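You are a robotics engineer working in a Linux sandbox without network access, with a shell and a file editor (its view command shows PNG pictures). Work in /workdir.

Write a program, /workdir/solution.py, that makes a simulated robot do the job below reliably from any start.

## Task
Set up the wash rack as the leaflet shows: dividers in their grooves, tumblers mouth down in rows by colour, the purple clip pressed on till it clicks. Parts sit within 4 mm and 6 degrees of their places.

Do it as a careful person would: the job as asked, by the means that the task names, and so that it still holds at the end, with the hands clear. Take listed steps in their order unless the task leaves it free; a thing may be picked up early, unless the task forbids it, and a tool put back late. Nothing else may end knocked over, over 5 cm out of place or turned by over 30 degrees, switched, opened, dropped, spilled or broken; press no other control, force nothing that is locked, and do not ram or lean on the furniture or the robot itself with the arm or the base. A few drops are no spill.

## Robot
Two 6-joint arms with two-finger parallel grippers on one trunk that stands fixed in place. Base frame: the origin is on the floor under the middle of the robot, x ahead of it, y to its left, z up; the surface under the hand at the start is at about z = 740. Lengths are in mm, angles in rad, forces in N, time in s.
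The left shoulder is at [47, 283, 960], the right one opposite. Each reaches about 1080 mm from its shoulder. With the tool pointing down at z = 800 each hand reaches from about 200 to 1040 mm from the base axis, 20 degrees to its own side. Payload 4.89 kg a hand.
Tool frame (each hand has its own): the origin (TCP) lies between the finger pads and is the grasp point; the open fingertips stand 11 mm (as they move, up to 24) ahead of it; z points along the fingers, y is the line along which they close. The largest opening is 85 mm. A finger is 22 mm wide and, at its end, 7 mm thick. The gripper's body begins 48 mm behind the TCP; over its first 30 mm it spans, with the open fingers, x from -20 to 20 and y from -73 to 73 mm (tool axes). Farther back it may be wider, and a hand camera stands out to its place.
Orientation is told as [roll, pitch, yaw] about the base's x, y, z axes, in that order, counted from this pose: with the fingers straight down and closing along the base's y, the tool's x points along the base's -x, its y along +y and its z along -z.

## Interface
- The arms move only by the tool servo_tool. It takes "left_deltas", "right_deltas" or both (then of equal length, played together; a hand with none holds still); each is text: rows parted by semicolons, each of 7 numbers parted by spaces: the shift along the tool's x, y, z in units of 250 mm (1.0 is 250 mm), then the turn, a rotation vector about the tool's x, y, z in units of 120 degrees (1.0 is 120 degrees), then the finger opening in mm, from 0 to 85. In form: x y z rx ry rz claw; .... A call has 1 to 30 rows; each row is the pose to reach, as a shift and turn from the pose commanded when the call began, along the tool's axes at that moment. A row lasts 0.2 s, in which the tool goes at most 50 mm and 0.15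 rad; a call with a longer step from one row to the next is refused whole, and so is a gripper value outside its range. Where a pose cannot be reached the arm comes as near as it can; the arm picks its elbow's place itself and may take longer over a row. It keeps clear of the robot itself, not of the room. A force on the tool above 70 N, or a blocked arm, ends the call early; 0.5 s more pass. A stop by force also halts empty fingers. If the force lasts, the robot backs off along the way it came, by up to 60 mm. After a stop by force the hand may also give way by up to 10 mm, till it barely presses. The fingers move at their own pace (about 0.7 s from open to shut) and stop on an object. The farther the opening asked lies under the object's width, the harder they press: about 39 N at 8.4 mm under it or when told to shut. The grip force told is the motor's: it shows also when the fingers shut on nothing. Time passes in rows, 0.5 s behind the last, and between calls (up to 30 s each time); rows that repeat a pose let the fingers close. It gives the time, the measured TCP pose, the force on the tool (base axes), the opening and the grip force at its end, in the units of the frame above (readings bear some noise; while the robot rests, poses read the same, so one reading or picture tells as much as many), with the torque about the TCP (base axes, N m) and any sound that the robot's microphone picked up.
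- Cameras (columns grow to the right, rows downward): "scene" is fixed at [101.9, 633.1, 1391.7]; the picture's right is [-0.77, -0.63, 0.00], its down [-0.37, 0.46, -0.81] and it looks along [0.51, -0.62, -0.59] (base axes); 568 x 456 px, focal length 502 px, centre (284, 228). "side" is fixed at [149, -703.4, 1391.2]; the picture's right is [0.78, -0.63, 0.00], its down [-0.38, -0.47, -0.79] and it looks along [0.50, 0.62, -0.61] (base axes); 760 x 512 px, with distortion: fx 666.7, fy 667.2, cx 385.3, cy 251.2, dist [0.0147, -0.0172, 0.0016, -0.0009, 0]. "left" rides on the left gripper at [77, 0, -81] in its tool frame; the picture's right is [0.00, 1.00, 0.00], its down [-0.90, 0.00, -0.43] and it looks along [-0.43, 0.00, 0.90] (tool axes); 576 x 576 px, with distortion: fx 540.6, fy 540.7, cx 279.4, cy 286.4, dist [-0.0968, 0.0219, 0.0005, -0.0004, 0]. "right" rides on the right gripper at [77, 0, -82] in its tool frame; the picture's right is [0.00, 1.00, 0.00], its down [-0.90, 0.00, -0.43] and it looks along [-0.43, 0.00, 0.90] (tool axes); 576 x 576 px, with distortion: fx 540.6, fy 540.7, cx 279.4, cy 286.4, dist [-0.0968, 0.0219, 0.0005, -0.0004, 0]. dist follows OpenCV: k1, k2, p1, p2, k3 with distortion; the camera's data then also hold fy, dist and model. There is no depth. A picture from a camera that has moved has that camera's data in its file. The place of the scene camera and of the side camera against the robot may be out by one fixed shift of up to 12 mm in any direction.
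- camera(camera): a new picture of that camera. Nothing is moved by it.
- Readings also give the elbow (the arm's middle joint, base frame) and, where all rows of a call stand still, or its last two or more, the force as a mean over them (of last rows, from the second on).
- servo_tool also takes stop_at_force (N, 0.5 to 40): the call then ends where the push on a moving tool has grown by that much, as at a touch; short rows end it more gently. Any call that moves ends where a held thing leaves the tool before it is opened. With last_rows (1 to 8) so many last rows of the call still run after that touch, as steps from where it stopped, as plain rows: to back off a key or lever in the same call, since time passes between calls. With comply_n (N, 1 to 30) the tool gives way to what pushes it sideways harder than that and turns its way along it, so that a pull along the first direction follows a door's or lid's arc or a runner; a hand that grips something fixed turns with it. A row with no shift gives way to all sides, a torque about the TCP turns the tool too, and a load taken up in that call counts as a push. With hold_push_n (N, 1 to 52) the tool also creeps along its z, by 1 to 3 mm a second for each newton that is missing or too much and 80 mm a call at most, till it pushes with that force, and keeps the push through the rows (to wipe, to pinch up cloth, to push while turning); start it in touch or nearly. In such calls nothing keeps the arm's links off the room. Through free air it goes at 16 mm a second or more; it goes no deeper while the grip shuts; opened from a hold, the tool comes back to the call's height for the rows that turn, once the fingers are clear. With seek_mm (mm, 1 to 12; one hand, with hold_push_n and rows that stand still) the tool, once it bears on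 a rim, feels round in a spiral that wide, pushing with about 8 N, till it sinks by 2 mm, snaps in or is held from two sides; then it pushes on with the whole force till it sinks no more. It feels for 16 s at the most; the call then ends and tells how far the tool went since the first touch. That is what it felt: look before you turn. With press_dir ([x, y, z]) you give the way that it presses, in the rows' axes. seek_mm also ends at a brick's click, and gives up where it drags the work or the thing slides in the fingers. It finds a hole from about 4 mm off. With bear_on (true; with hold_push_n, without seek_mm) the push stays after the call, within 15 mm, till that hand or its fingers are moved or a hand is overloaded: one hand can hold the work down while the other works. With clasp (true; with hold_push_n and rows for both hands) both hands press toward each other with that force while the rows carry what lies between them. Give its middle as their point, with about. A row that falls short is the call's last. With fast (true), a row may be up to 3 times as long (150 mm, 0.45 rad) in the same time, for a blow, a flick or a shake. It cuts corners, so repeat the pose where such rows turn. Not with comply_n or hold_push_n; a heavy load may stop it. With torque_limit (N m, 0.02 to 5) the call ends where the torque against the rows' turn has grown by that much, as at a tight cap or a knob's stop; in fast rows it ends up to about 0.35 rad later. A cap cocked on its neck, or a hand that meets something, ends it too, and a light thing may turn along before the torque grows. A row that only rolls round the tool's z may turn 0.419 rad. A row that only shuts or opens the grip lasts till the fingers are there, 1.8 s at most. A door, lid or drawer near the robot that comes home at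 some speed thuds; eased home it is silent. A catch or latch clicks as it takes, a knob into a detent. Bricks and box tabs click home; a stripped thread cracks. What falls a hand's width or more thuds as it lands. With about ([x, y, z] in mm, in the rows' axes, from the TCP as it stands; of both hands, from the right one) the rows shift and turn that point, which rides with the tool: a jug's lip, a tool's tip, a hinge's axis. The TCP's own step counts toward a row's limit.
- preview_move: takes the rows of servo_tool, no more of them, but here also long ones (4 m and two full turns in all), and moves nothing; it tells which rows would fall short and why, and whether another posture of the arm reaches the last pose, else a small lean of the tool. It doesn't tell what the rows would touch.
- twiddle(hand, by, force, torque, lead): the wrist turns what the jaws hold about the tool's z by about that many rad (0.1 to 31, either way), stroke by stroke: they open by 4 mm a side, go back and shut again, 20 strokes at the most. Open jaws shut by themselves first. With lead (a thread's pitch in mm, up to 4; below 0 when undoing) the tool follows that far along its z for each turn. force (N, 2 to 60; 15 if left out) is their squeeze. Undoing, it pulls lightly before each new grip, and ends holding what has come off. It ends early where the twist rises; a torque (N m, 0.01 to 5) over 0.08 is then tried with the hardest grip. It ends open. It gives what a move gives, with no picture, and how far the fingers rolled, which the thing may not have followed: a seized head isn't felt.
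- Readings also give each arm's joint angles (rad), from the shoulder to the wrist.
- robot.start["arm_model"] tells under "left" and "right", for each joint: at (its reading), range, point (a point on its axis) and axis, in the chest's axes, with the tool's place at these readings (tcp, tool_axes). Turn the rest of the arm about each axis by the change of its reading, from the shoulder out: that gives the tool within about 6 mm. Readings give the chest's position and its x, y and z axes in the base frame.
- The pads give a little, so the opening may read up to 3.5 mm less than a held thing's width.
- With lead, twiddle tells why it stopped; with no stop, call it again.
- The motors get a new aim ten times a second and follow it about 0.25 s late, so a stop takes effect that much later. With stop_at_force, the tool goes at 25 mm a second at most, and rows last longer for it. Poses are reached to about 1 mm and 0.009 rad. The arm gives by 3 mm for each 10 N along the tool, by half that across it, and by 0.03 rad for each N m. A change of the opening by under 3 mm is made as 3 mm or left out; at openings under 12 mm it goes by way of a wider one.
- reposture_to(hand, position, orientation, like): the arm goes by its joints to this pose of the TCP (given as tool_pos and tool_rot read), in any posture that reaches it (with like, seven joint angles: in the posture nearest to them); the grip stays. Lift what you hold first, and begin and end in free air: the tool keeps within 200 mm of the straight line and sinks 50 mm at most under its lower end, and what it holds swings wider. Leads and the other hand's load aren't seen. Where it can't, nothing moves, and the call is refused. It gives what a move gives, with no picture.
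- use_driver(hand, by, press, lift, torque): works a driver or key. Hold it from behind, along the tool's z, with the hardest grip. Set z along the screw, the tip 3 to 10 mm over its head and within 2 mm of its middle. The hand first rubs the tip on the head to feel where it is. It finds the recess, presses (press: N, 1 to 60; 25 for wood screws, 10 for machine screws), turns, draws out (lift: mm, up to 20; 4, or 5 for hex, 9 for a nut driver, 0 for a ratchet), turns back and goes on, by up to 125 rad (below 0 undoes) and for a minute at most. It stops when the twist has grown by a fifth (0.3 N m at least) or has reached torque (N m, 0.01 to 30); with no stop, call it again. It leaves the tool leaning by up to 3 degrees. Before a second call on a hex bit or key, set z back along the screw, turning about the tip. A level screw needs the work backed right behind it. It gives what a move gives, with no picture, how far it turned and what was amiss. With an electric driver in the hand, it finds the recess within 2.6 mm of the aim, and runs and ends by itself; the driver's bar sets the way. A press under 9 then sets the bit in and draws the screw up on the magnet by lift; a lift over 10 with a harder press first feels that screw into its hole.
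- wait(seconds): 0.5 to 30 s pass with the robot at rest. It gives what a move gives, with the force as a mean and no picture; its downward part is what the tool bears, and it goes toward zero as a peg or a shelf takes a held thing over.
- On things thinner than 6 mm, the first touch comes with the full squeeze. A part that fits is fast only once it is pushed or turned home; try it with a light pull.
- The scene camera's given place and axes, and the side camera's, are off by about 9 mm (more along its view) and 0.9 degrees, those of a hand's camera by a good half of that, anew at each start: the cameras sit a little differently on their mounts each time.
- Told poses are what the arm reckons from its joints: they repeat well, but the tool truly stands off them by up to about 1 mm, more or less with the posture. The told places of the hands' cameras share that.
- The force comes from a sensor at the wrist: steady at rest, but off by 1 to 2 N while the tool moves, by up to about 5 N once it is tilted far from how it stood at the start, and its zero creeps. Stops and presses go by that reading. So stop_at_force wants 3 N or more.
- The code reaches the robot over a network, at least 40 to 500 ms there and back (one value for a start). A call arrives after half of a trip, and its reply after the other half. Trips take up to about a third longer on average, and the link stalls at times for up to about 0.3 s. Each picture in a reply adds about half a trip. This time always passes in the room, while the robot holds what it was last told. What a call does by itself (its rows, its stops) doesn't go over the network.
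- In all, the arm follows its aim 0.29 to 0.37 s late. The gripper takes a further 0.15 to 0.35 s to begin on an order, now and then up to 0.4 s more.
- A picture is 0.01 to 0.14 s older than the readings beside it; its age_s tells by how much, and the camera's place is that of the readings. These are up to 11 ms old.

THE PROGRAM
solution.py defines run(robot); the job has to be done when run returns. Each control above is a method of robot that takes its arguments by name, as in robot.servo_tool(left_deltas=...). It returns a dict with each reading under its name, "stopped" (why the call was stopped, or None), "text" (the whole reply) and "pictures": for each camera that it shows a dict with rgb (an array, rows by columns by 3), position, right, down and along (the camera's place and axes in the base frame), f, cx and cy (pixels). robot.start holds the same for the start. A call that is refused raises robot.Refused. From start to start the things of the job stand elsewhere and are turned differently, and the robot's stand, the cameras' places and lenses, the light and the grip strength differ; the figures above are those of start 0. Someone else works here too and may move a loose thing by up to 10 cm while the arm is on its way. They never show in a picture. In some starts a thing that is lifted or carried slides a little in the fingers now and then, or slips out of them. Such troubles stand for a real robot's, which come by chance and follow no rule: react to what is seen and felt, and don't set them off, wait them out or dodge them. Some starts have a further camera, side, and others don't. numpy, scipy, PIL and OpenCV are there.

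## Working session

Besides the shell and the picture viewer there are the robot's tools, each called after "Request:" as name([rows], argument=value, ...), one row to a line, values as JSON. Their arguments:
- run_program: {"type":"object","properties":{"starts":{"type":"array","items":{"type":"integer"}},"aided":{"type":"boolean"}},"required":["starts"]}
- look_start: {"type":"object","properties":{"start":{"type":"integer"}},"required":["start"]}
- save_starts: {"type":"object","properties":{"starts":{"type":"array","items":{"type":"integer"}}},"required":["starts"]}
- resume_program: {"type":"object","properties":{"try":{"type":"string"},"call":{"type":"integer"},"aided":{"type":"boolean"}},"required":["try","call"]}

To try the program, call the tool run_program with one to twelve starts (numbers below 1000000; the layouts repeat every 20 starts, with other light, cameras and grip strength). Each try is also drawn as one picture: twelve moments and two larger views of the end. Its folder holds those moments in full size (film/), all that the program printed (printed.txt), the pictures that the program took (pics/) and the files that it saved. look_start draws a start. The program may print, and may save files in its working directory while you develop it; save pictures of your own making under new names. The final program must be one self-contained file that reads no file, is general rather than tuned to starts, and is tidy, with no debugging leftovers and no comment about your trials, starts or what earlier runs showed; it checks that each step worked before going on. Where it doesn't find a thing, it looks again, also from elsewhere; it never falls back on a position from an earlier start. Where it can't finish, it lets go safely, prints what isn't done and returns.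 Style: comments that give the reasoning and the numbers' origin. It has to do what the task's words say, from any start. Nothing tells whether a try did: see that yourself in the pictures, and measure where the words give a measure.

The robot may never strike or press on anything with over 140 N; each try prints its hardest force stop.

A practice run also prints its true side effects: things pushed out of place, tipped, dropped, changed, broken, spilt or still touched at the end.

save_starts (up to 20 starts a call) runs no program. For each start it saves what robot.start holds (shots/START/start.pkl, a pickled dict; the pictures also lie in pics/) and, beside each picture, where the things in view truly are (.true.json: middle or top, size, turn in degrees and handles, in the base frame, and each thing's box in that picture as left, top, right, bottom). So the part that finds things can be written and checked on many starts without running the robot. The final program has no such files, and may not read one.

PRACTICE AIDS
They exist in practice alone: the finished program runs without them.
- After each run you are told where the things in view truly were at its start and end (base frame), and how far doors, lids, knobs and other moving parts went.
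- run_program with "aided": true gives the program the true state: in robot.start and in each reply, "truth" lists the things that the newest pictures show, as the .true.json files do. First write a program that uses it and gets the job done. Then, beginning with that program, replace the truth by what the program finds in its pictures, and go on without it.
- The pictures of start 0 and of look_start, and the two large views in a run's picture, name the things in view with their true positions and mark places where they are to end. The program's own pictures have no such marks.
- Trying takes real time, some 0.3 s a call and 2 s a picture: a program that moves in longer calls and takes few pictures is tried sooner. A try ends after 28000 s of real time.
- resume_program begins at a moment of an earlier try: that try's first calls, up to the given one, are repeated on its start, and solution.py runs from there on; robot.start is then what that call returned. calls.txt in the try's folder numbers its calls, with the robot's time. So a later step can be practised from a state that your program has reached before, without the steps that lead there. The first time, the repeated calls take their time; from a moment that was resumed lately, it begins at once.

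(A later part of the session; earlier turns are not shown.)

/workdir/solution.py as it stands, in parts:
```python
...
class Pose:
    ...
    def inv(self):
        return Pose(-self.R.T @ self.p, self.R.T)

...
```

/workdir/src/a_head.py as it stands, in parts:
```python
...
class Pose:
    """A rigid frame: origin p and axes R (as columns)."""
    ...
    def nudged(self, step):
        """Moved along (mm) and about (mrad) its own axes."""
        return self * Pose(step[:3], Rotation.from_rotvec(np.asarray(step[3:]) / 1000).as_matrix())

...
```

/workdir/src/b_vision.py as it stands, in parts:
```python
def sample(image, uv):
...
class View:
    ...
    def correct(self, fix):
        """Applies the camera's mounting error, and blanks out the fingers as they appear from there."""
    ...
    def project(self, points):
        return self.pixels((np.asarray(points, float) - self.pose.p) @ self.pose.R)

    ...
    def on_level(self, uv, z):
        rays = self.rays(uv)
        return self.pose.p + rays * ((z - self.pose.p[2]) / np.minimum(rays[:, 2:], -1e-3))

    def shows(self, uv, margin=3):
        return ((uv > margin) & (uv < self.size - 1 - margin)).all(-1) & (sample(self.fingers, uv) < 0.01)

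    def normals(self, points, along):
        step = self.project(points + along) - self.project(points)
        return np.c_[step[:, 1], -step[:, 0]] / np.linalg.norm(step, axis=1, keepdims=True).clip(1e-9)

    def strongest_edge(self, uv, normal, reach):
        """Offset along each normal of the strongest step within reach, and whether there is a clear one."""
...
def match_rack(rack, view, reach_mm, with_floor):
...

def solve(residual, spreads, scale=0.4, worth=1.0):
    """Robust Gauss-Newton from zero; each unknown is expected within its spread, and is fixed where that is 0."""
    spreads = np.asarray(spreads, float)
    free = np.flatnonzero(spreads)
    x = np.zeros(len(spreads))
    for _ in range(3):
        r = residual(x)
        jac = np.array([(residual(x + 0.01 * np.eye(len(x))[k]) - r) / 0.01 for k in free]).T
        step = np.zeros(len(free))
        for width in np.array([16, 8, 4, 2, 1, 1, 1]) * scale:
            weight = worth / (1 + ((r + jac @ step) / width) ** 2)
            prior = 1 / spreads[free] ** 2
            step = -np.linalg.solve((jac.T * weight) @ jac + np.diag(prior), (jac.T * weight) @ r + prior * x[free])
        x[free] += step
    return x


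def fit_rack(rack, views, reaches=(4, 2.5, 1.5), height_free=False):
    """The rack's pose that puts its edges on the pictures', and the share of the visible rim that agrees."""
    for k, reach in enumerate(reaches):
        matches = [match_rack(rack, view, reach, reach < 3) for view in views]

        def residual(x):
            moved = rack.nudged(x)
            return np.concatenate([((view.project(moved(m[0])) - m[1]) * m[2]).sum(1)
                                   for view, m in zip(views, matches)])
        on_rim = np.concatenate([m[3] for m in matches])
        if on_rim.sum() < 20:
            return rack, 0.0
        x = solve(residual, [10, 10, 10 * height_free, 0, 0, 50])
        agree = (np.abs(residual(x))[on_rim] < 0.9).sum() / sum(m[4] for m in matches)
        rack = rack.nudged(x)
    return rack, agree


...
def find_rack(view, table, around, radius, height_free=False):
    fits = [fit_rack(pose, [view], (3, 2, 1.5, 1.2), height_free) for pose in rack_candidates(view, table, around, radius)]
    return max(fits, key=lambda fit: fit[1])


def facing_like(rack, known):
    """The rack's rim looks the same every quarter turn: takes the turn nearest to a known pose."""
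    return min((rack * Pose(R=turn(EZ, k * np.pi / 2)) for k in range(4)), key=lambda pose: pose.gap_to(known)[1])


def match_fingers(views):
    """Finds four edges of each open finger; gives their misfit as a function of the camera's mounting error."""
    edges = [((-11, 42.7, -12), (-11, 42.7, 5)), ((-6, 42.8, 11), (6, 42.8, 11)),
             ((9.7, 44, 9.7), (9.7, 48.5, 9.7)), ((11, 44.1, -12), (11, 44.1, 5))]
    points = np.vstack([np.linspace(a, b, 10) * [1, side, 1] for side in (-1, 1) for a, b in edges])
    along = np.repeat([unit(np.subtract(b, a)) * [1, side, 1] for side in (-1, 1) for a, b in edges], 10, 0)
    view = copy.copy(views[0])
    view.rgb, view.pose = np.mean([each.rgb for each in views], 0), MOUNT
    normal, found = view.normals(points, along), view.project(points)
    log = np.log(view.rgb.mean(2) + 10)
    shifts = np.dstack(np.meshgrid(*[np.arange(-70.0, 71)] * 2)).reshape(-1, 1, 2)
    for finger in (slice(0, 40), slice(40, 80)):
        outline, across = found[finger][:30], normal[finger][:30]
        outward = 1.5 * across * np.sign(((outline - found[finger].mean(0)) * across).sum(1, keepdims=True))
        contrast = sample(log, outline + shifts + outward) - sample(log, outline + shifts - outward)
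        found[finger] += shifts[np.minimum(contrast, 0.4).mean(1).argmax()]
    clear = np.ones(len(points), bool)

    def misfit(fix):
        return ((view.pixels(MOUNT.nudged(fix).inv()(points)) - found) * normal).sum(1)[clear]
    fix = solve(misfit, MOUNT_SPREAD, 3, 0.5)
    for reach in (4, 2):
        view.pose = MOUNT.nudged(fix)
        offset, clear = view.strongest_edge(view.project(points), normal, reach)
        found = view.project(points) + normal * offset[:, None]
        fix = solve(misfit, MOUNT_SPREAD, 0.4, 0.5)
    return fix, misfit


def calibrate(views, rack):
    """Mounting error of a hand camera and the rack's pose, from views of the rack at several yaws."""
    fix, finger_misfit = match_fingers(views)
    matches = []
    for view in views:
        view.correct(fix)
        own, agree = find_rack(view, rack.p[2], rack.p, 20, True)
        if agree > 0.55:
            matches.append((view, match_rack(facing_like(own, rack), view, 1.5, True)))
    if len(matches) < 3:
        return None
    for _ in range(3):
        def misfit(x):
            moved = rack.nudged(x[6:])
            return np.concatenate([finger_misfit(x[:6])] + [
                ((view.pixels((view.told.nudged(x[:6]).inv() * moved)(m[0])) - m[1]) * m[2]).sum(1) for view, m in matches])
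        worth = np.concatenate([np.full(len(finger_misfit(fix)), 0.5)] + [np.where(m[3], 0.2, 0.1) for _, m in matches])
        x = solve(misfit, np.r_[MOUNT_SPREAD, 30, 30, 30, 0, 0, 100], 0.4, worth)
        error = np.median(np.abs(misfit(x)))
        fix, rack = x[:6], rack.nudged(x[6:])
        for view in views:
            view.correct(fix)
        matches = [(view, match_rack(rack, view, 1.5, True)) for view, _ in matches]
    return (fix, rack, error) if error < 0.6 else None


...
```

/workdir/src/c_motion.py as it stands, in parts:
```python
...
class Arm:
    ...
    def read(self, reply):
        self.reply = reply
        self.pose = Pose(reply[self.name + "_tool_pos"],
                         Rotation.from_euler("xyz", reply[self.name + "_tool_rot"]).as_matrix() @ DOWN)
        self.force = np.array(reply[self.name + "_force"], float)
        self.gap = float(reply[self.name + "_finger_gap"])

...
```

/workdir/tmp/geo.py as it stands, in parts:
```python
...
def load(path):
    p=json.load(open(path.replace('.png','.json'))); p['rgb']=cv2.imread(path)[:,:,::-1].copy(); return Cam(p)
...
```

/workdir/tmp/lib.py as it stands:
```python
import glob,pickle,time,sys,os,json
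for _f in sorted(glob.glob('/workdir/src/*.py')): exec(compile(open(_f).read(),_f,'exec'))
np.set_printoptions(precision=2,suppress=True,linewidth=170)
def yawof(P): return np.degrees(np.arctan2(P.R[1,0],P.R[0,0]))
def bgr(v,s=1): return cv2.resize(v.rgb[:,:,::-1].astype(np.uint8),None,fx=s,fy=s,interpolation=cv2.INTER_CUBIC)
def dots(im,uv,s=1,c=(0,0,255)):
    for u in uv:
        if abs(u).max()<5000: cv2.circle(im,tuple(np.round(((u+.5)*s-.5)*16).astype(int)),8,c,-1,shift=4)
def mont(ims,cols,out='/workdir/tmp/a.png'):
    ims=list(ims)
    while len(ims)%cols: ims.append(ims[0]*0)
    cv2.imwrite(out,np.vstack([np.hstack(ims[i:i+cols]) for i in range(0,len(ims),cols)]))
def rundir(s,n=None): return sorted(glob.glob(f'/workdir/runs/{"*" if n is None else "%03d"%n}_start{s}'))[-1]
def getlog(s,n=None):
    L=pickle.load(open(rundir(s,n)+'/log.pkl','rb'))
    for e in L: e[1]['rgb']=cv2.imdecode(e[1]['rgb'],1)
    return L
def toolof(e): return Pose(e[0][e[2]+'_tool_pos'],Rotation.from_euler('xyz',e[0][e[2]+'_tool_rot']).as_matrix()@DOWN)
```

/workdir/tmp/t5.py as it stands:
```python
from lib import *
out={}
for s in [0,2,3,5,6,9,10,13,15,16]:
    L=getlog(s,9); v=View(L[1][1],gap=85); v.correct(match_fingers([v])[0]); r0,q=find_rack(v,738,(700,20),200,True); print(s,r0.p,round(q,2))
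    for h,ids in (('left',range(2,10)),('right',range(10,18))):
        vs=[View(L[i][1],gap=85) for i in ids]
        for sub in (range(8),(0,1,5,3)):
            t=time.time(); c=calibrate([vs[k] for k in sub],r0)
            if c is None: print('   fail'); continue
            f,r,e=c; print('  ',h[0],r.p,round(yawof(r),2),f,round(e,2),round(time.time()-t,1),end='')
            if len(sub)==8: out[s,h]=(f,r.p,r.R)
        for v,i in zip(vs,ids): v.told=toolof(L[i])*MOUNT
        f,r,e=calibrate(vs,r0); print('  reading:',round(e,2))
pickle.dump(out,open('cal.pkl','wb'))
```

```bash
cd /workdir; cat >> src/b_vision.py <<'E'


def outline(solid, pose, view, spacing=2.5):
    """Points (in the solid's frame) along the outline of a convex solid as the camera sees it, with outward normals."""
    local = view.pose.inv()(pose(solid))
    ring = solid[cv2.convexHull((local[:, :2] / local[:, 2:].clip(5)).astype(np.float32) * 1000, returnPoints=False)[:, 0]]
    points, along = [], []
    for a, b in zip(ring, np.roll(ring, -1, 0)):
        length = np.linalg.norm(b - a)
        count = max(1, int(length / spacing))
        points.append(a + np.outer((np.arange(count) + 0.5) / count, b - a))
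        along.append(np.tile((b - a) / length, (count, 1)))
    points, along = np.vstack(points), np.vstack(along)
    return points, view.normals(pose(points), 0.1 * along @ pose.R.T)


def match_outline(solid, colour, pose, view, reach_mm, keep=None):
    """Where the colour ends next to each outline point; also how many of the points are in sight."""
    points, normal = outline(solid, pose, view)
    uv = view.project(pose(points))
    free = view.shows(uv, 5) & view.shows(uv + 4 * normal, 2)
    if keep is not None:
        free &= keep(points)
    points, normal, uv = points[free], normal[free], uv[free]
    if not len(uv):
        return points, uv, normal, 0
    reach = max(3, round(reach_mm * view.f[0] / np.linalg.norm(pose.p - view.pose.p)))
    steps = np.arange(-reach - 2, reach + 3)
    line = uv[:, None] + normal[:, None] * steps[:, None]
    inside = sample(view.masks[colour], line) > 0.5
    ends = inside[:, :-3] & inside[:, 1:-2] & ~inside[:, 2:-1] & ~inside[:, 3:] & view.shows(line[:, 3:], 1)
    nearest = np.where(ends, np.abs(steps[1:-2] + 0.5), np.inf).argmin(1)
    rough = uv + normal * (steps[1:-2][nearest, None] + 0.5)
    offset, clear = view.strongest_edge(rough, normal, 3)
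    good = ends.any(1) & clear
    return points[good], (rough + normal * offset[:, None])[good], normal[good], len(uv)


def fit_solid(solid, colour, pose, views, spreads, reaches=(8, 4, 2), keep=None):
    """Fits a convex solid's outline to its colour; gives the pose and the share of the outline that agrees."""
    agree = 0.0
    for reach in reaches:
        matches = [match_outline(solid, colour, pose, view, reach, keep) for view in views]
        if sum(len(m[0]) for m in matches) < 10:
            return pose, 0.0

        def residual(x):
            moved = pose.nudged(x)
            return np.concatenate([((view.project(moved(m[0])) - m[1]) * m[2]).sum(1) for view, m in zip(views, matches)])
        x = solve(residual, spreads, 0.7)
        agree = (np.abs(residual(x)) < 1.8).sum() / sum(m[3] for m in matches)
        pose = pose.nudged(x)
    return pose, agree


def cone(profile):
    angles = np.linspace(0, 2 * np.pi, 48, endpoint=False)
    return np.array([(r * np.cos(a), r * np.sin(a), z) for z, r in profile for a in angles])


def standing_tumblers(view, colour, level):
    """Tumblers standing on a level: places where the whole outline is filled with the colour, fitted to its edge."""
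    rows, cols = np.nonzero(cv2.erode(view.masks[colour], np.ones((9, 9)))[::4, ::4])
    if not len(rows):
        return []
    places = view.on_level(4.0 * np.c_[cols, rows], level + TUMBLER_HEIGHT - 5)
    places = np.unique(np.round(places[np.linalg.norm(places - view.pose.p, axis=1) < 900] / 3) * 3, axis=0)
    places[:, 2] = level
    probe = cone([(3, MOUTH_RADIUS - 3), (TUMBLER_HEIGHT - 3, FOOT_RADIUS - 2)])[::3]
    uv = view.project(places[:, None] + probe)
    seen = view.shows(uv)
    own = sample(view.masks[colour], uv) * seen
    hidden = np.maximum(~seen, sample(view.coloured, uv)) * (1 - own)
    hidden[:, len(probe) // 2:] *= 0.5
    score = (own + 0.7 * hidden).mean(1)
    found = []
    while len(score) and score.max() > 0.8:
        place = places[score > score.max() - 0.01]
        place = place[np.linalg.norm(place - place[0], axis=1) < 12].mean(0)
        pose, agree = fit_solid(TUMBLER, colour, Pose(place), [view], [10, 10, 0, 0, 0, 0])
        score[np.linalg.norm(places - place, axis=1) < 20] = 0
        if agree > 0.45:
            found.append((agree, pose))
    kept = []
    for agree, pose in sorted(found, key=lambda item: -item[0]):
        if all(np.linalg.norm(pose.p - other.p) > 45 for other, _ in kept):
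            kept.append((pose, agree))
    return kept
E
cat >> src/b_vision.py <<'E'


TUMBLER_HEIGHT, MOUTH_RADIUS, FOOT_RADIUS = 85.0, 27.0, 21.0
TUMBLER = cone([(0, MOUTH_RADIUS), (TUMBLER_HEIGHT, FOOT_RADIUS)])
E
cat > tmp/t6.py <<'E'
from lib import *
C=pickle.load(open('cal.pkl','rb'))
for s in (3,6):
    L=getlog(s,9); vs=[View(L[i][1],gap=85) for i in range(10,18)]; f=match_fingers(vs)[0]; r=Pose(*C[s,'left'][1:])
    for v in vs:
        v.correct(f); o,q=find_rack(v,r.p[2],r.p,20,True); print(s,o.p,round(yawof(o),1),round(q,2),end=' | ')
    print()
V=pickle.load(open('../runs/006_start0/views.pkl','rb')); f=C[0,'right'][0]
nt=View(V[0][1]).neutral
vs=[View(V[i][1],nt,f,85) for i in (4,5,6)]
for c in ('red','green','orange'):
    for v in vs: print(c,[(p.p[:2].round(1).tolist(),round(float(q),2)) for p,q in standing_tumblers(v,c,740)])
from scipy.optimize import least_squares
T=[(c,p) for c in ('red','green','orange') for p,q in standing_tumblers(vs[0],c,740)]
d=np.array([27,21,85.,0,21.5,80])
def sol(d): return cone([(0,d[0]),(d[5],d[4]),(d[2],d[1])])
for it in range(4):
    T=[(c,fit_solid(sol(d),c,p,vs,[10,10,0,0,0,0])[0]) for c,p in T]
    M=[(p,v,match_outline(sol(d),c,p,v,5 if it<2 else 2)) for c,p in T for v in vs]
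    def res(e):
        o=[]
        for p,v,m in M:
            P=m[0].copy(); z=P[:,2].copy(); P[:,:2]*=(np.interp(z,d[[3,5,2]],e[[0,4,1]])/np.interp(z,d[[3,5,2]],d[[0,4,1]]))[:,None]; P[:,2]=np.interp(z,d[[3,5,2]],e[[3,5,2]])
            o.append(((v.project(p(P))-m[1])*m[2]).sum(1))
        return np.concatenate(o+[[e[3]*100,e[2]-e[5]-5]])
    d=least_squares(res,d,loss='cauchy',f_scale=.5).x; print(d,np.median(abs(res(d))))
ims=[]
for v in vs[1:]:
    im=bgr(v,1.4)
    for c,p in T: dots(im,v.project(p(outline(sol(d),p,v)[0])),1.4,(255,255,0))
    ims.append(im)
mont(ims,2)
E
cd tmp; python3 t6.py
```

```text
3 [762.37  50.   740.25] 36.5 0.61 | 3 [760.36  50.9  740.15] 36.5 0.61 | 3 [759.79  49.51 739.55] 36.5 0.59 | 3 [780.56  39.84 738.92] 64.5 0.0 | 3 [761.75  49.06 739.66] 36.5 0.84 | 3 [761.75  47.86 740.4 ] 36.5 0.48 | 3 [760.13  47.64 740.02] 36.5 0.9 | 3 [762.68  50.25 740.28] 36.5 0.74 | 
6 [837.46  68.52 737.51] 15.8 0.74 | 6 [839.1   67.85 737.67] 15.8 0.86 | 6 [839.65  68.87 738.03] 15.8 0.61 | 6 [838.6   68.62 737.8 ] 15.8 0.78 | 6 [854.69  54.03 739.06] 86.4 0.37 | 6 [838.22  70.3  737.39] 15.9 0.89 | 6 [839.2   70.75 737.97] 16.0 0.74 | 6 [830.8   67.03 736.55] 15.9 0.82 | 
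red [([498.4, -404.8], 0.96), ([492.9, -305.4], 0.66)]
red [([494.1, -307.7], 0.47)]
red [([498.4, -407.4], 0.53), ([607.3, -299.3], 0.47)]
green [([637.8, -218.3], 0.48), ([525.2, -219.4], 0.47)]
green [([756.8, -303.7], 0.72), ([641.2, -214.8], 0.47)]
green [([638.6, -219.6], 0.48), ([555.5, -233.1], 0.48)]
orange [([758.6, -203.3], 0.51)]
orange [([652.4, -420.3], 0.48)]
orange []
[27.72 20.68 88.75  0.   25.66 34.71] 1.9886736171319952
[28.24 21.09 88.14  0.   26.72 25.85] 0.8140994384928456
[28.6  21.49 87.39  0.   26.8  26.06] 0.4985327456204136
[28.71 21.68 87.01  0.   26.65 27.99] 0.2594698965549247
```

View /workdir/tmp/a.png

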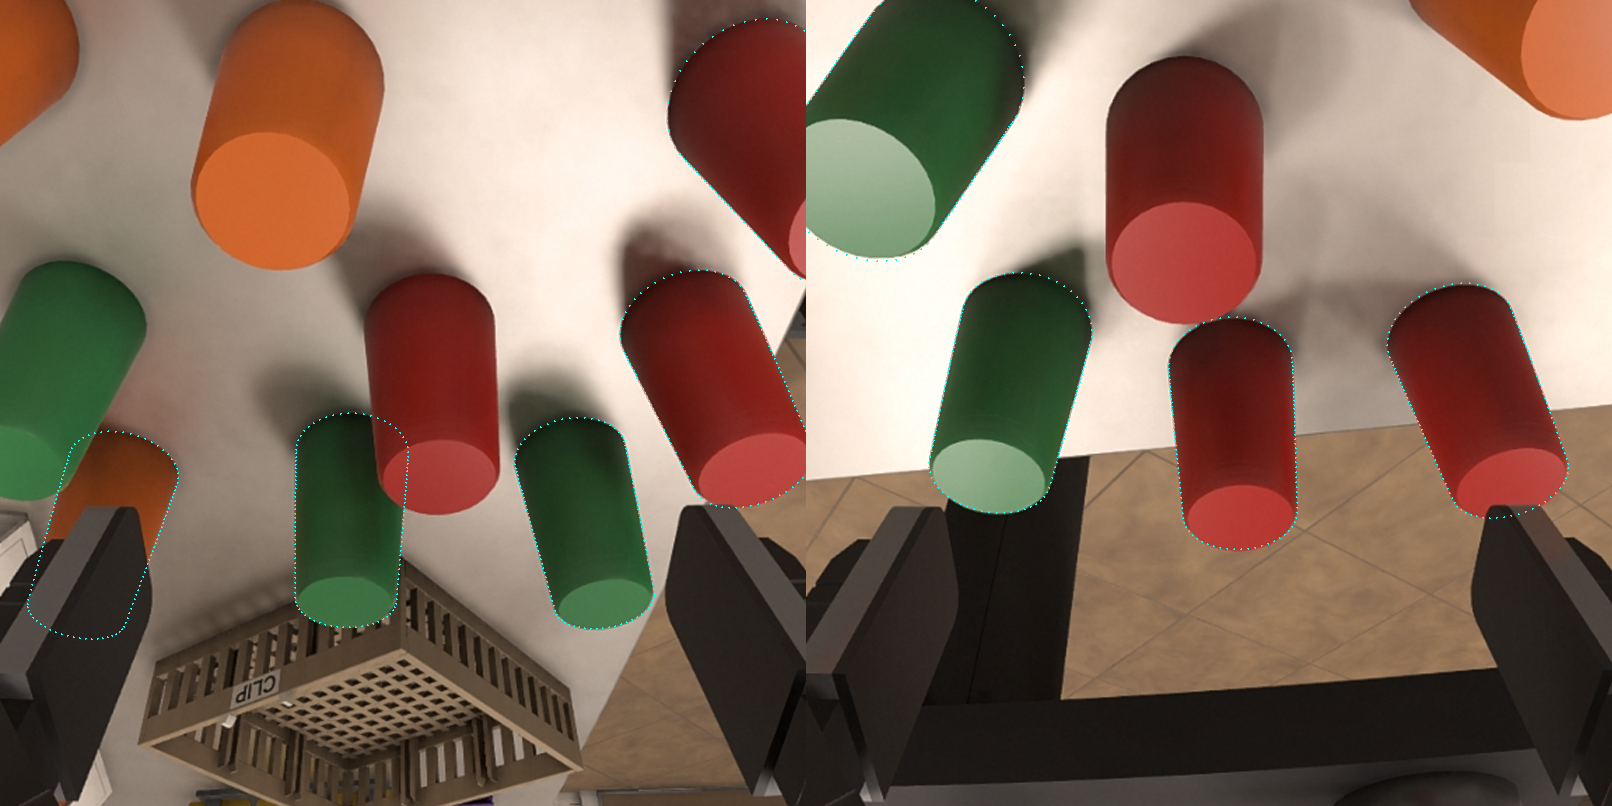

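```bash
cd /workdir; python3 - <<'E'
s=open('src/b_vision.py').read()
s=s.replace("def solve(residual, spreads, scale=0.4, worth=1.0):","def solve(residual, spreads, scale=0.4, worth=1.0, start=None):")
s=s.replace("    x = np.zeros(len(spreads))\n","    x = np.zeros(len(spreads)) if start is None else np.array(start, float)\n")
s=s.replace("        fix = solve(misfit, MOUNT_SPREAD, 0.4, 0.5)\n","        fix = solve(misfit, MOUNT_SPREAD, 0.4, 0.5, fix)\n")
s=s.replace('''        if agree > 0.55:
            matches.append((view, match_rack(facing_like(own, rack), view, 1.5, True)))
    if len(matches) < 3:
        return None
    for _ in range(3):
''','''        if agree > 0.45:
            matches.append((view, match_rack(facing_like(own, rack), view, 1.5, True)))
    if len(matches) < 3:
        return None
    for scale in (1.5, 0.6, 0.4):
''')
s=s.replace("30, 30, 30, 0, 0, 100], 0.4, worth)","30, 30, 30, 0, 0, 100], scale, worth, np.r_[fix, np.zeros(6)])")
s=s.replace("for view, _ in matches]\n    return (fix","for view in views]\n    return (fix")
s=s.replace("        agree = (np.abs(residual(x))[on_rim] < 0.9).sum() / sum(m[4] for m in matches)","        agree = (np.abs(residual(x))[on_rim] < 1.2).sum() / sum(m[4] for m in matches)")
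s=s.replace("85.0, 27.0, 21.0","87.0, 28.7, 21.7")
open('src/b_vision.py','w').write(s)
E
cat > tmp/t6.py <<'E'
from lib import *
from scipy.optimize import least_squares
C=pickle.load(open('cal.pkl','rb'))
for s in (0,2,3,5,6,9,13):
    L=getlog(s,9); f=C[s,'right'][0]; z=C[s,'right'][1][2]; nt=View(L[17][1]).neutral
    vs=[View(L[i][1],nt,f,85) for i in (18,19)]
    T=[(c,p) for c in ('red','green','orange') for p,q in standing_tumblers(vs[0],c,740)]
    d=np.array([28.7,21.5,87.,0,22.8,77])
    def sol(d): return cone([(0,d[0]),(d[5],d[4]),(d[2],d[1])])
    for it in range(3):
        T=[(c,fit_solid(sol(d),c,p,vs,[10,10,0,0,0,0])[0]) for c,p in T]
        M=[(k,p,v,match_outline(sol(d),c,p,v,2)) for k,(c,p) in enumerate(T) for v in vs]
        def res(e):
            o=[]
            for k,p,v,m in M:
                P=m[0].copy(); z=P[:,2].copy(); P[:,:2]*=(np.interp(z,d[[3,5,2]],e[[0,4,1]])/np.interp(z,d[[3,5,2]],d[[0,4,1]]))[:,None]; P[:,2]=np.interp(z,d[[3,5,2]],e[[3,5,2]]); P[:,:2]+=e[6+2*k:8+2*k]
                o.append(((v.project(p(P))-m[1])*m[2]).sum(1))
            return np.concatenate(o+[[e[3]*100,(e[2]-e[5]-10)*10]])
        e=least_squares(res,np.r_[d,np.zeros(2*len(T))],loss='cauchy',f_scale=.5).x; r=res(e); d=e[:6]
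    print(s,len(T),d,np.median(abs(r)))
E
cd tmp; python3 t5.py 2>&1 | grep -v Warn | grep -E "^(3|6|16) " -A2; python3 t6.py
```

```text
3 [758.5   47.09 737.92] 0.99
   l [758.57  48.19 738.96] 36.47 [ -1.18   0.46 -12.15   0.05   3.51   6.24] 0.17 1.2   l [758.59  48.15 738.92] 36.34 [ -0.97   0.29 -12.01  -0.46   2.71   8.28] 0.12 0.6  reading: 0.3
   r [760.75  49.2  739.42] 36.64 [-0.28 -2.56  1.23 11.4   0.1  -4.28] 0.17 1.1   r [760.7   49.21 739.19] 36.77 [-0.46 -2.33  1.2  12.55  0.77 -6.49] 0.13 0.6  reading: 0.17
--
6 [837.8   69.71 739.  ] 0.92
   l [836.89  70.11 738.6 ] 15.99 [2.03 0.69 4.03 5.71 5.48 1.67] 0.22 1.3   l [836.79  70.14 738.59] 15.91 [2.22 0.69 4.05 5.93 4.88 3.18] 0.22 0.6  reading: 0.32
   fail
--
16 [683.97 152.11 737.97] 0.8
   l [691.35 151.49 738.15] 4.76 [-0.16  6.07 -7.26 -5.51 -7.97 -6.86] 0.29 1.2   l [691.31 151.45 738.96] 4.85 [-0.09  5.84 -7.87 -7.24 -8.23 -8.28] 0.27 0.6  reading: 0.31
   r [692.53 152.1  738.8 ] 4.88 [ 1.71  1.62  0.02  3.9   0.99 -5.06] 0.33 1.2   r [692.67 152.06 739.11] 5.04 [ 1.55  1.62 -0.16  3.41  1.13 -7.66] 0.23 0.6  reading: 0.32
0 8 [28.77 21.71 85.88  0.   22.65 75.88] 0.15894743459469785
2 7 [28.83 21.7  85.86 -0.   22.68 75.86] 0.13670200818622105
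3 9 [28.71 21.6  86.39  0.   22.63 76.39] 0.12126263245055545
5 9 [28.68 21.64 85.93 -0.   22.59 75.93] 0.1197344946432315Traceback (most recent call last):
  File "/workdir/tmp/t6.py", line 5, in <module>
    L=getlog(s,9); f=C[s,'right'][0]; z=C[s,'right'][1][2]; nt=View(L[17][1]).neutral
                     ~^^^^^^^^^^^
KeyError: (6, 'right')
```

```bash
cd /workdir; ls; ls src tmp runs; cat build.py
```

```text
build.py
pics
runs
shots
solution.py
src
start0
tmp
runs:
001_start0
003_start0
004_start0
005_start0
006_start0
007_start0
007_start1
007_start2
007_start3
007_start4
007_start5
007_start6
007_start7
007_start8
007_start9
008_start10
008_start11
008_start12
008_start13
008_start14
008_start15
008_start16
008_start17
008_start18
008_start19
009_start0
009_start10
009_start13
009_start15
009_start16
009_start2
009_start3
009_start5
009_start6
009_start9

src:
a_head.py
b_vision.py
c_motion.py

tmp:
a.png
b.png
base.py
cal.pkl
cal0.py
clips.py
g.py
geo.py
hook.py
lib.py
m0.png
m12.png
m18.png
m6.png
mm.py
mont.py
o.py
o2.py
s.py
s2.py
t1.py
t2.py
t3.py
t4.py
t5.py
t6.py
v.py
x0.npy
x1.py
import sys,glob
# build.py [final | extra.py]
src=''.join(open(f).read() for f in sorted(glob.glob('/workdir/src/*.py')))
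if sys.argv[1:]!=['final']:
    src+='\n\n'+''.join(open(f).read() for f in sys.argv[1:])+open('/workdir/tmp/hook.py').read()
open('/workdir/solution.py','w').write(src)
```

```bash
cd /workdir; cat src/a_head.py src/c_motion.py
```

```text
import copy
import itertools

import cv2
import numpy as np
from scipy.spatial.transform import Rotation

EX, EY, EZ = np.eye(3)

RACK_HALF, RACK_WALL, RACK_HEIGHT, RACK_FLOOR = 109.0, 6.0, 62.0, 5.7
GRID_PITCH, GRID_HOLE = 15.75, 9.7
GROOVE = 34.5
NUB = 24.0
TABLE_GUESS = 740.0

CAMERA_AT = np.array([76.8, 0.0, -81.6])
CAMERA_TILT = np.radians(25.45)
MOUNT_SPREAD = np.array([4, 4, 7, 8, 8, 8.0])

HUES = {"red": (-22, 20, 0.25), "orange": (-64, -24, 0.40), "yellow": (-100, -70, 0.42),
        "green": (-175, -125, 0.15), "blue": (105, 150, 0.20), "purple": (45, 88, 0.25)}


def unit(v):
    return np.asarray(v, float) / np.linalg.norm(v)


def turn(axis, angle):
    return Rotation.from_rotvec(unit(axis) * angle).as_matrix()


class Pose:
    """A rigid frame: origin p and axes R (as columns)."""

    def __init__(self, p=(0, 0, 0), R=np.eye(3)):
        self.p, self.R = np.array(p, float), np.array(R, float)

    def __mul__(self, other):
        return Pose(self(other.p), self.R @ other.R)

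    def __call__(self, points):
        return np.asarray(points, float) @ self.R.T + self.p

    def inv(self):
        return Pose(-self.R.T @ self.p, self.R.T)

    def shifted(self, by):
        return Pose(self.p + by, self.R)

    def nudged(self, step):
        """Moved along (mm) and about (mrad) its own axes."""
        return self * Pose(step[:3], Rotation.from_rotvec(np.asarray(step[3:]) / 1000).as_matrix())

    def gap_to(self, other):
        """Distance (mm) and angle (rad) to another pose."""
        return np.linalg.norm(other.p - self.p), Rotation.from_matrix(self.R.T @ other.R).magnitude()


MOUNT = Pose(CAMERA_AT, turn(EY, -CAMERA_TILT) @ np.array([EY, -EX, EZ]).T)


DOWN = np.diag([-1.0, 1.0, -1.0])
UPPER_AND_FOREARM, WRIST_ASIDE, WRIST_LINK, WRIST_TO_TCP = 817.0, 134.0, 100.0, 242.0
SPIN_LIMIT = 3.054 - 0.1


class Trouble(Exception):
    """A step did not go as planned; the step is begun anew from a fresh look."""


def hand_axes(yaw, lean=0.0):
    """Tool axes for a yaw and a lean about the closing line; with a positive lean the camera is on the low side."""
    return turn(EZ, yaw) @ turn(EY, -lean) @ DOWN


class Arm:
    def __init__(self, robot, name):
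        self.robot, self.name = robot, name
        self.side = 1 if name == "left" else -1
        self.base = np.add(robot.start["chest position"], robot.start["arm_model"][name]["point"][0])
        self.fix, self.neutral = np.zeros(6), None
        self.opening = 85.0
        self.read(robot.start)

    def read(self, reply):
        self.reply = reply
        self.pose = Pose(reply[self.name + "_tool_pos"],
                         Rotation.from_euler("xyz", reply[self.name + "_tool_rot"]).as_matrix() @ DOWN)
        self.force = np.array(reply[self.name + "_force"], float)
        self.gap = float(reply[self.name + "_finger_gap"])

    def posture(self, pose):
        """For a tool pose: reach to spare (mm), the last joint's angle, the arm's heading and the wrist's joints."""
        z = pose.R[:, 2]
        wrist = pose.p - WRIST_TO_TCP * z
        out = wrist - self.base
        heading = np.arctan2(out[1], out[0]) + self.side * np.arcsin(min(1, WRIST_ASIDE / np.hypot(*out[:2])))
        across = np.array([-np.sin(heading), np.cos(heading), 0])
        link = unit(np.cross(z, across))
        bend = wrist - WRIST_LINK * link
        end = bend + self.side * WRIST_ASIDE * across
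        stretch = np.linalg.norm(end - self.base)
        spare = min(UPPER_AND_FOREARM - stretch, stretch - 220, 1000 * (0.9 - abs(z @ across)))
        spin = np.arctan2(np.cross(link, pose.R[:, 0]) @ z, -link @ pose.R[:, 0])
        return spare, spin, heading, np.array([wrist, bend, end])

    def reaches(self, *poses, spare=8):
        return all(p[0] > spare and abs(p[1]) < SPIN_LIMIT for p in map(self.posture, poses))

    def swing_and_yaw(self, pose):
        """A tool's attitude as a swing from straight down and a yaw, the yaw counted as the last joint winds."""
        z = pose.R[:, 2]
        axis = np.cross(-EZ, z)
        swing = axis / max(np.linalg.norm(axis), 1e-9) * np.arccos(np.clip(-z[2], -1, 1))
        level = Rotation.from_rotvec(-swing).as_matrix() @ pose.R @ DOWN
        _, spin, heading, _ = self.posture(pose)
        yaw = np.arctan2(level[1, 0], level[0, 0])
        return np.r_[swing, yaw + 2 * np.pi * round((spin + heading - yaw) / (2 * np.pi))]

    def line(self, start, goal, step):
        """Poses from start to goal, a row apart, eased at both ends."""
        a, b = self.swing_and_yaw(start), self.swing_and_yaw(goal)
        rows = max(np.linalg.norm(goal.p - start.p) / step, (np.linalg.norm((b - a)[:3]) + abs(b - a)[3]) / 0.14)
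        count = max(1, int(np.ceil(rows)))
        pace = np.ones(count) if count < 2 else np.r_[0.5, np.ones(count - 1), 0.5]
        poses = []
        for share in np.cumsum(pace) / pace.sum():
            mix = a + (b - a) * share
            poses.append(Pose(start.p + (goal.p - start.p) * share,
                              Rotation.from_rotvec(mix[:3]).as_matrix() @ hand_axes(mix[3])))
        return poses

    def play(self, poses, **options):
        """Runs poses as rows, 28 a call; tells why it was stopped, or None."""
        for first in range(0, len(poses), 28):
            back = (poses[first - 1] if first else self.pose).inv()
            rows = []
            for pose in poses[first:first + 28]:
                delta = back * pose
                numbers = [*delta.p / 250, *Rotation.from_matrix(delta.R).as_rotvec() / np.radians(120), self.opening]
                rows.append(" ".join(f"{number:.5f}" for number in numbers))
            self.read(self.robot.servo_tool(**{self.name + "_deltas": "; ".join(rows)}, **options))
            if self.reply["stopped"]:
                return self.reply["stopped"]
        return None

    def move(self, *goals, step=40):
        """Through free air along straight lines."""
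        poses = []
        for goal in goals:
            poses += self.line(poses[-1] if poses else self.pose, goal, step)
        stopped = self.play(poses + poses[-1:])
        if stopped:
            raise Trouble(f"{self.name} hand: {stopped}")
        if self.pose.gap_to(goals[-1])[0] > 12:
            raise Trouble(f"{self.name} hand fell short of its goal")

    def settle(self, goal):
        """Moves there and trims what the first move leaves over."""
        for _ in range(3):
            self.move(goal)
            distance, angle = self.pose.gap_to(goal)
            if distance < 0.5 and angle < 0.005:
                break

    def feel(self, goal, force, step=5, **options):
        """Goes slowly towards the goal; tells whether it was stopped by a touch."""
        stopped = self.play(self.line(self.pose, goal, step), stop_at_force=force, **options)
        return stopped is not None

    def grip(self, opening):
        self.opening = float(opening)
        self.play([self.pose] * 3)

    def look(self):
        picture = self.robot.camera(camera=self.name)["pictures"][self.name]
        return View(picture, self.neutral, self.fix, self.gap)

    def eye_pose(self, target, distance, axes):
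        """The tool pose with these axes at which the camera has the target in the middle of its picture."""
        return Pose(target - axes @ (MOUNT.p + distance * MOUNT.R[:, 2]), axes)

    def viewpoint(self, target, distance, yaw):
        """As eye_pose for a hand pointing down, but leant outwards as far as the arm's reach asks for."""
        out = unit((target - self.base) * [1, 1, 0])
        for lean in np.radians(np.arange(0, 50, 5)):
            pose = self.eye_pose(target, distance, turn(np.cross(out, EZ), lean) @ hand_axes(yaw))
            if self.reaches(pose, spare=15):
                return pose
        return None

    def heading_to(self, point):
        return self.posture(Pose(point, DOWN))[2]
```

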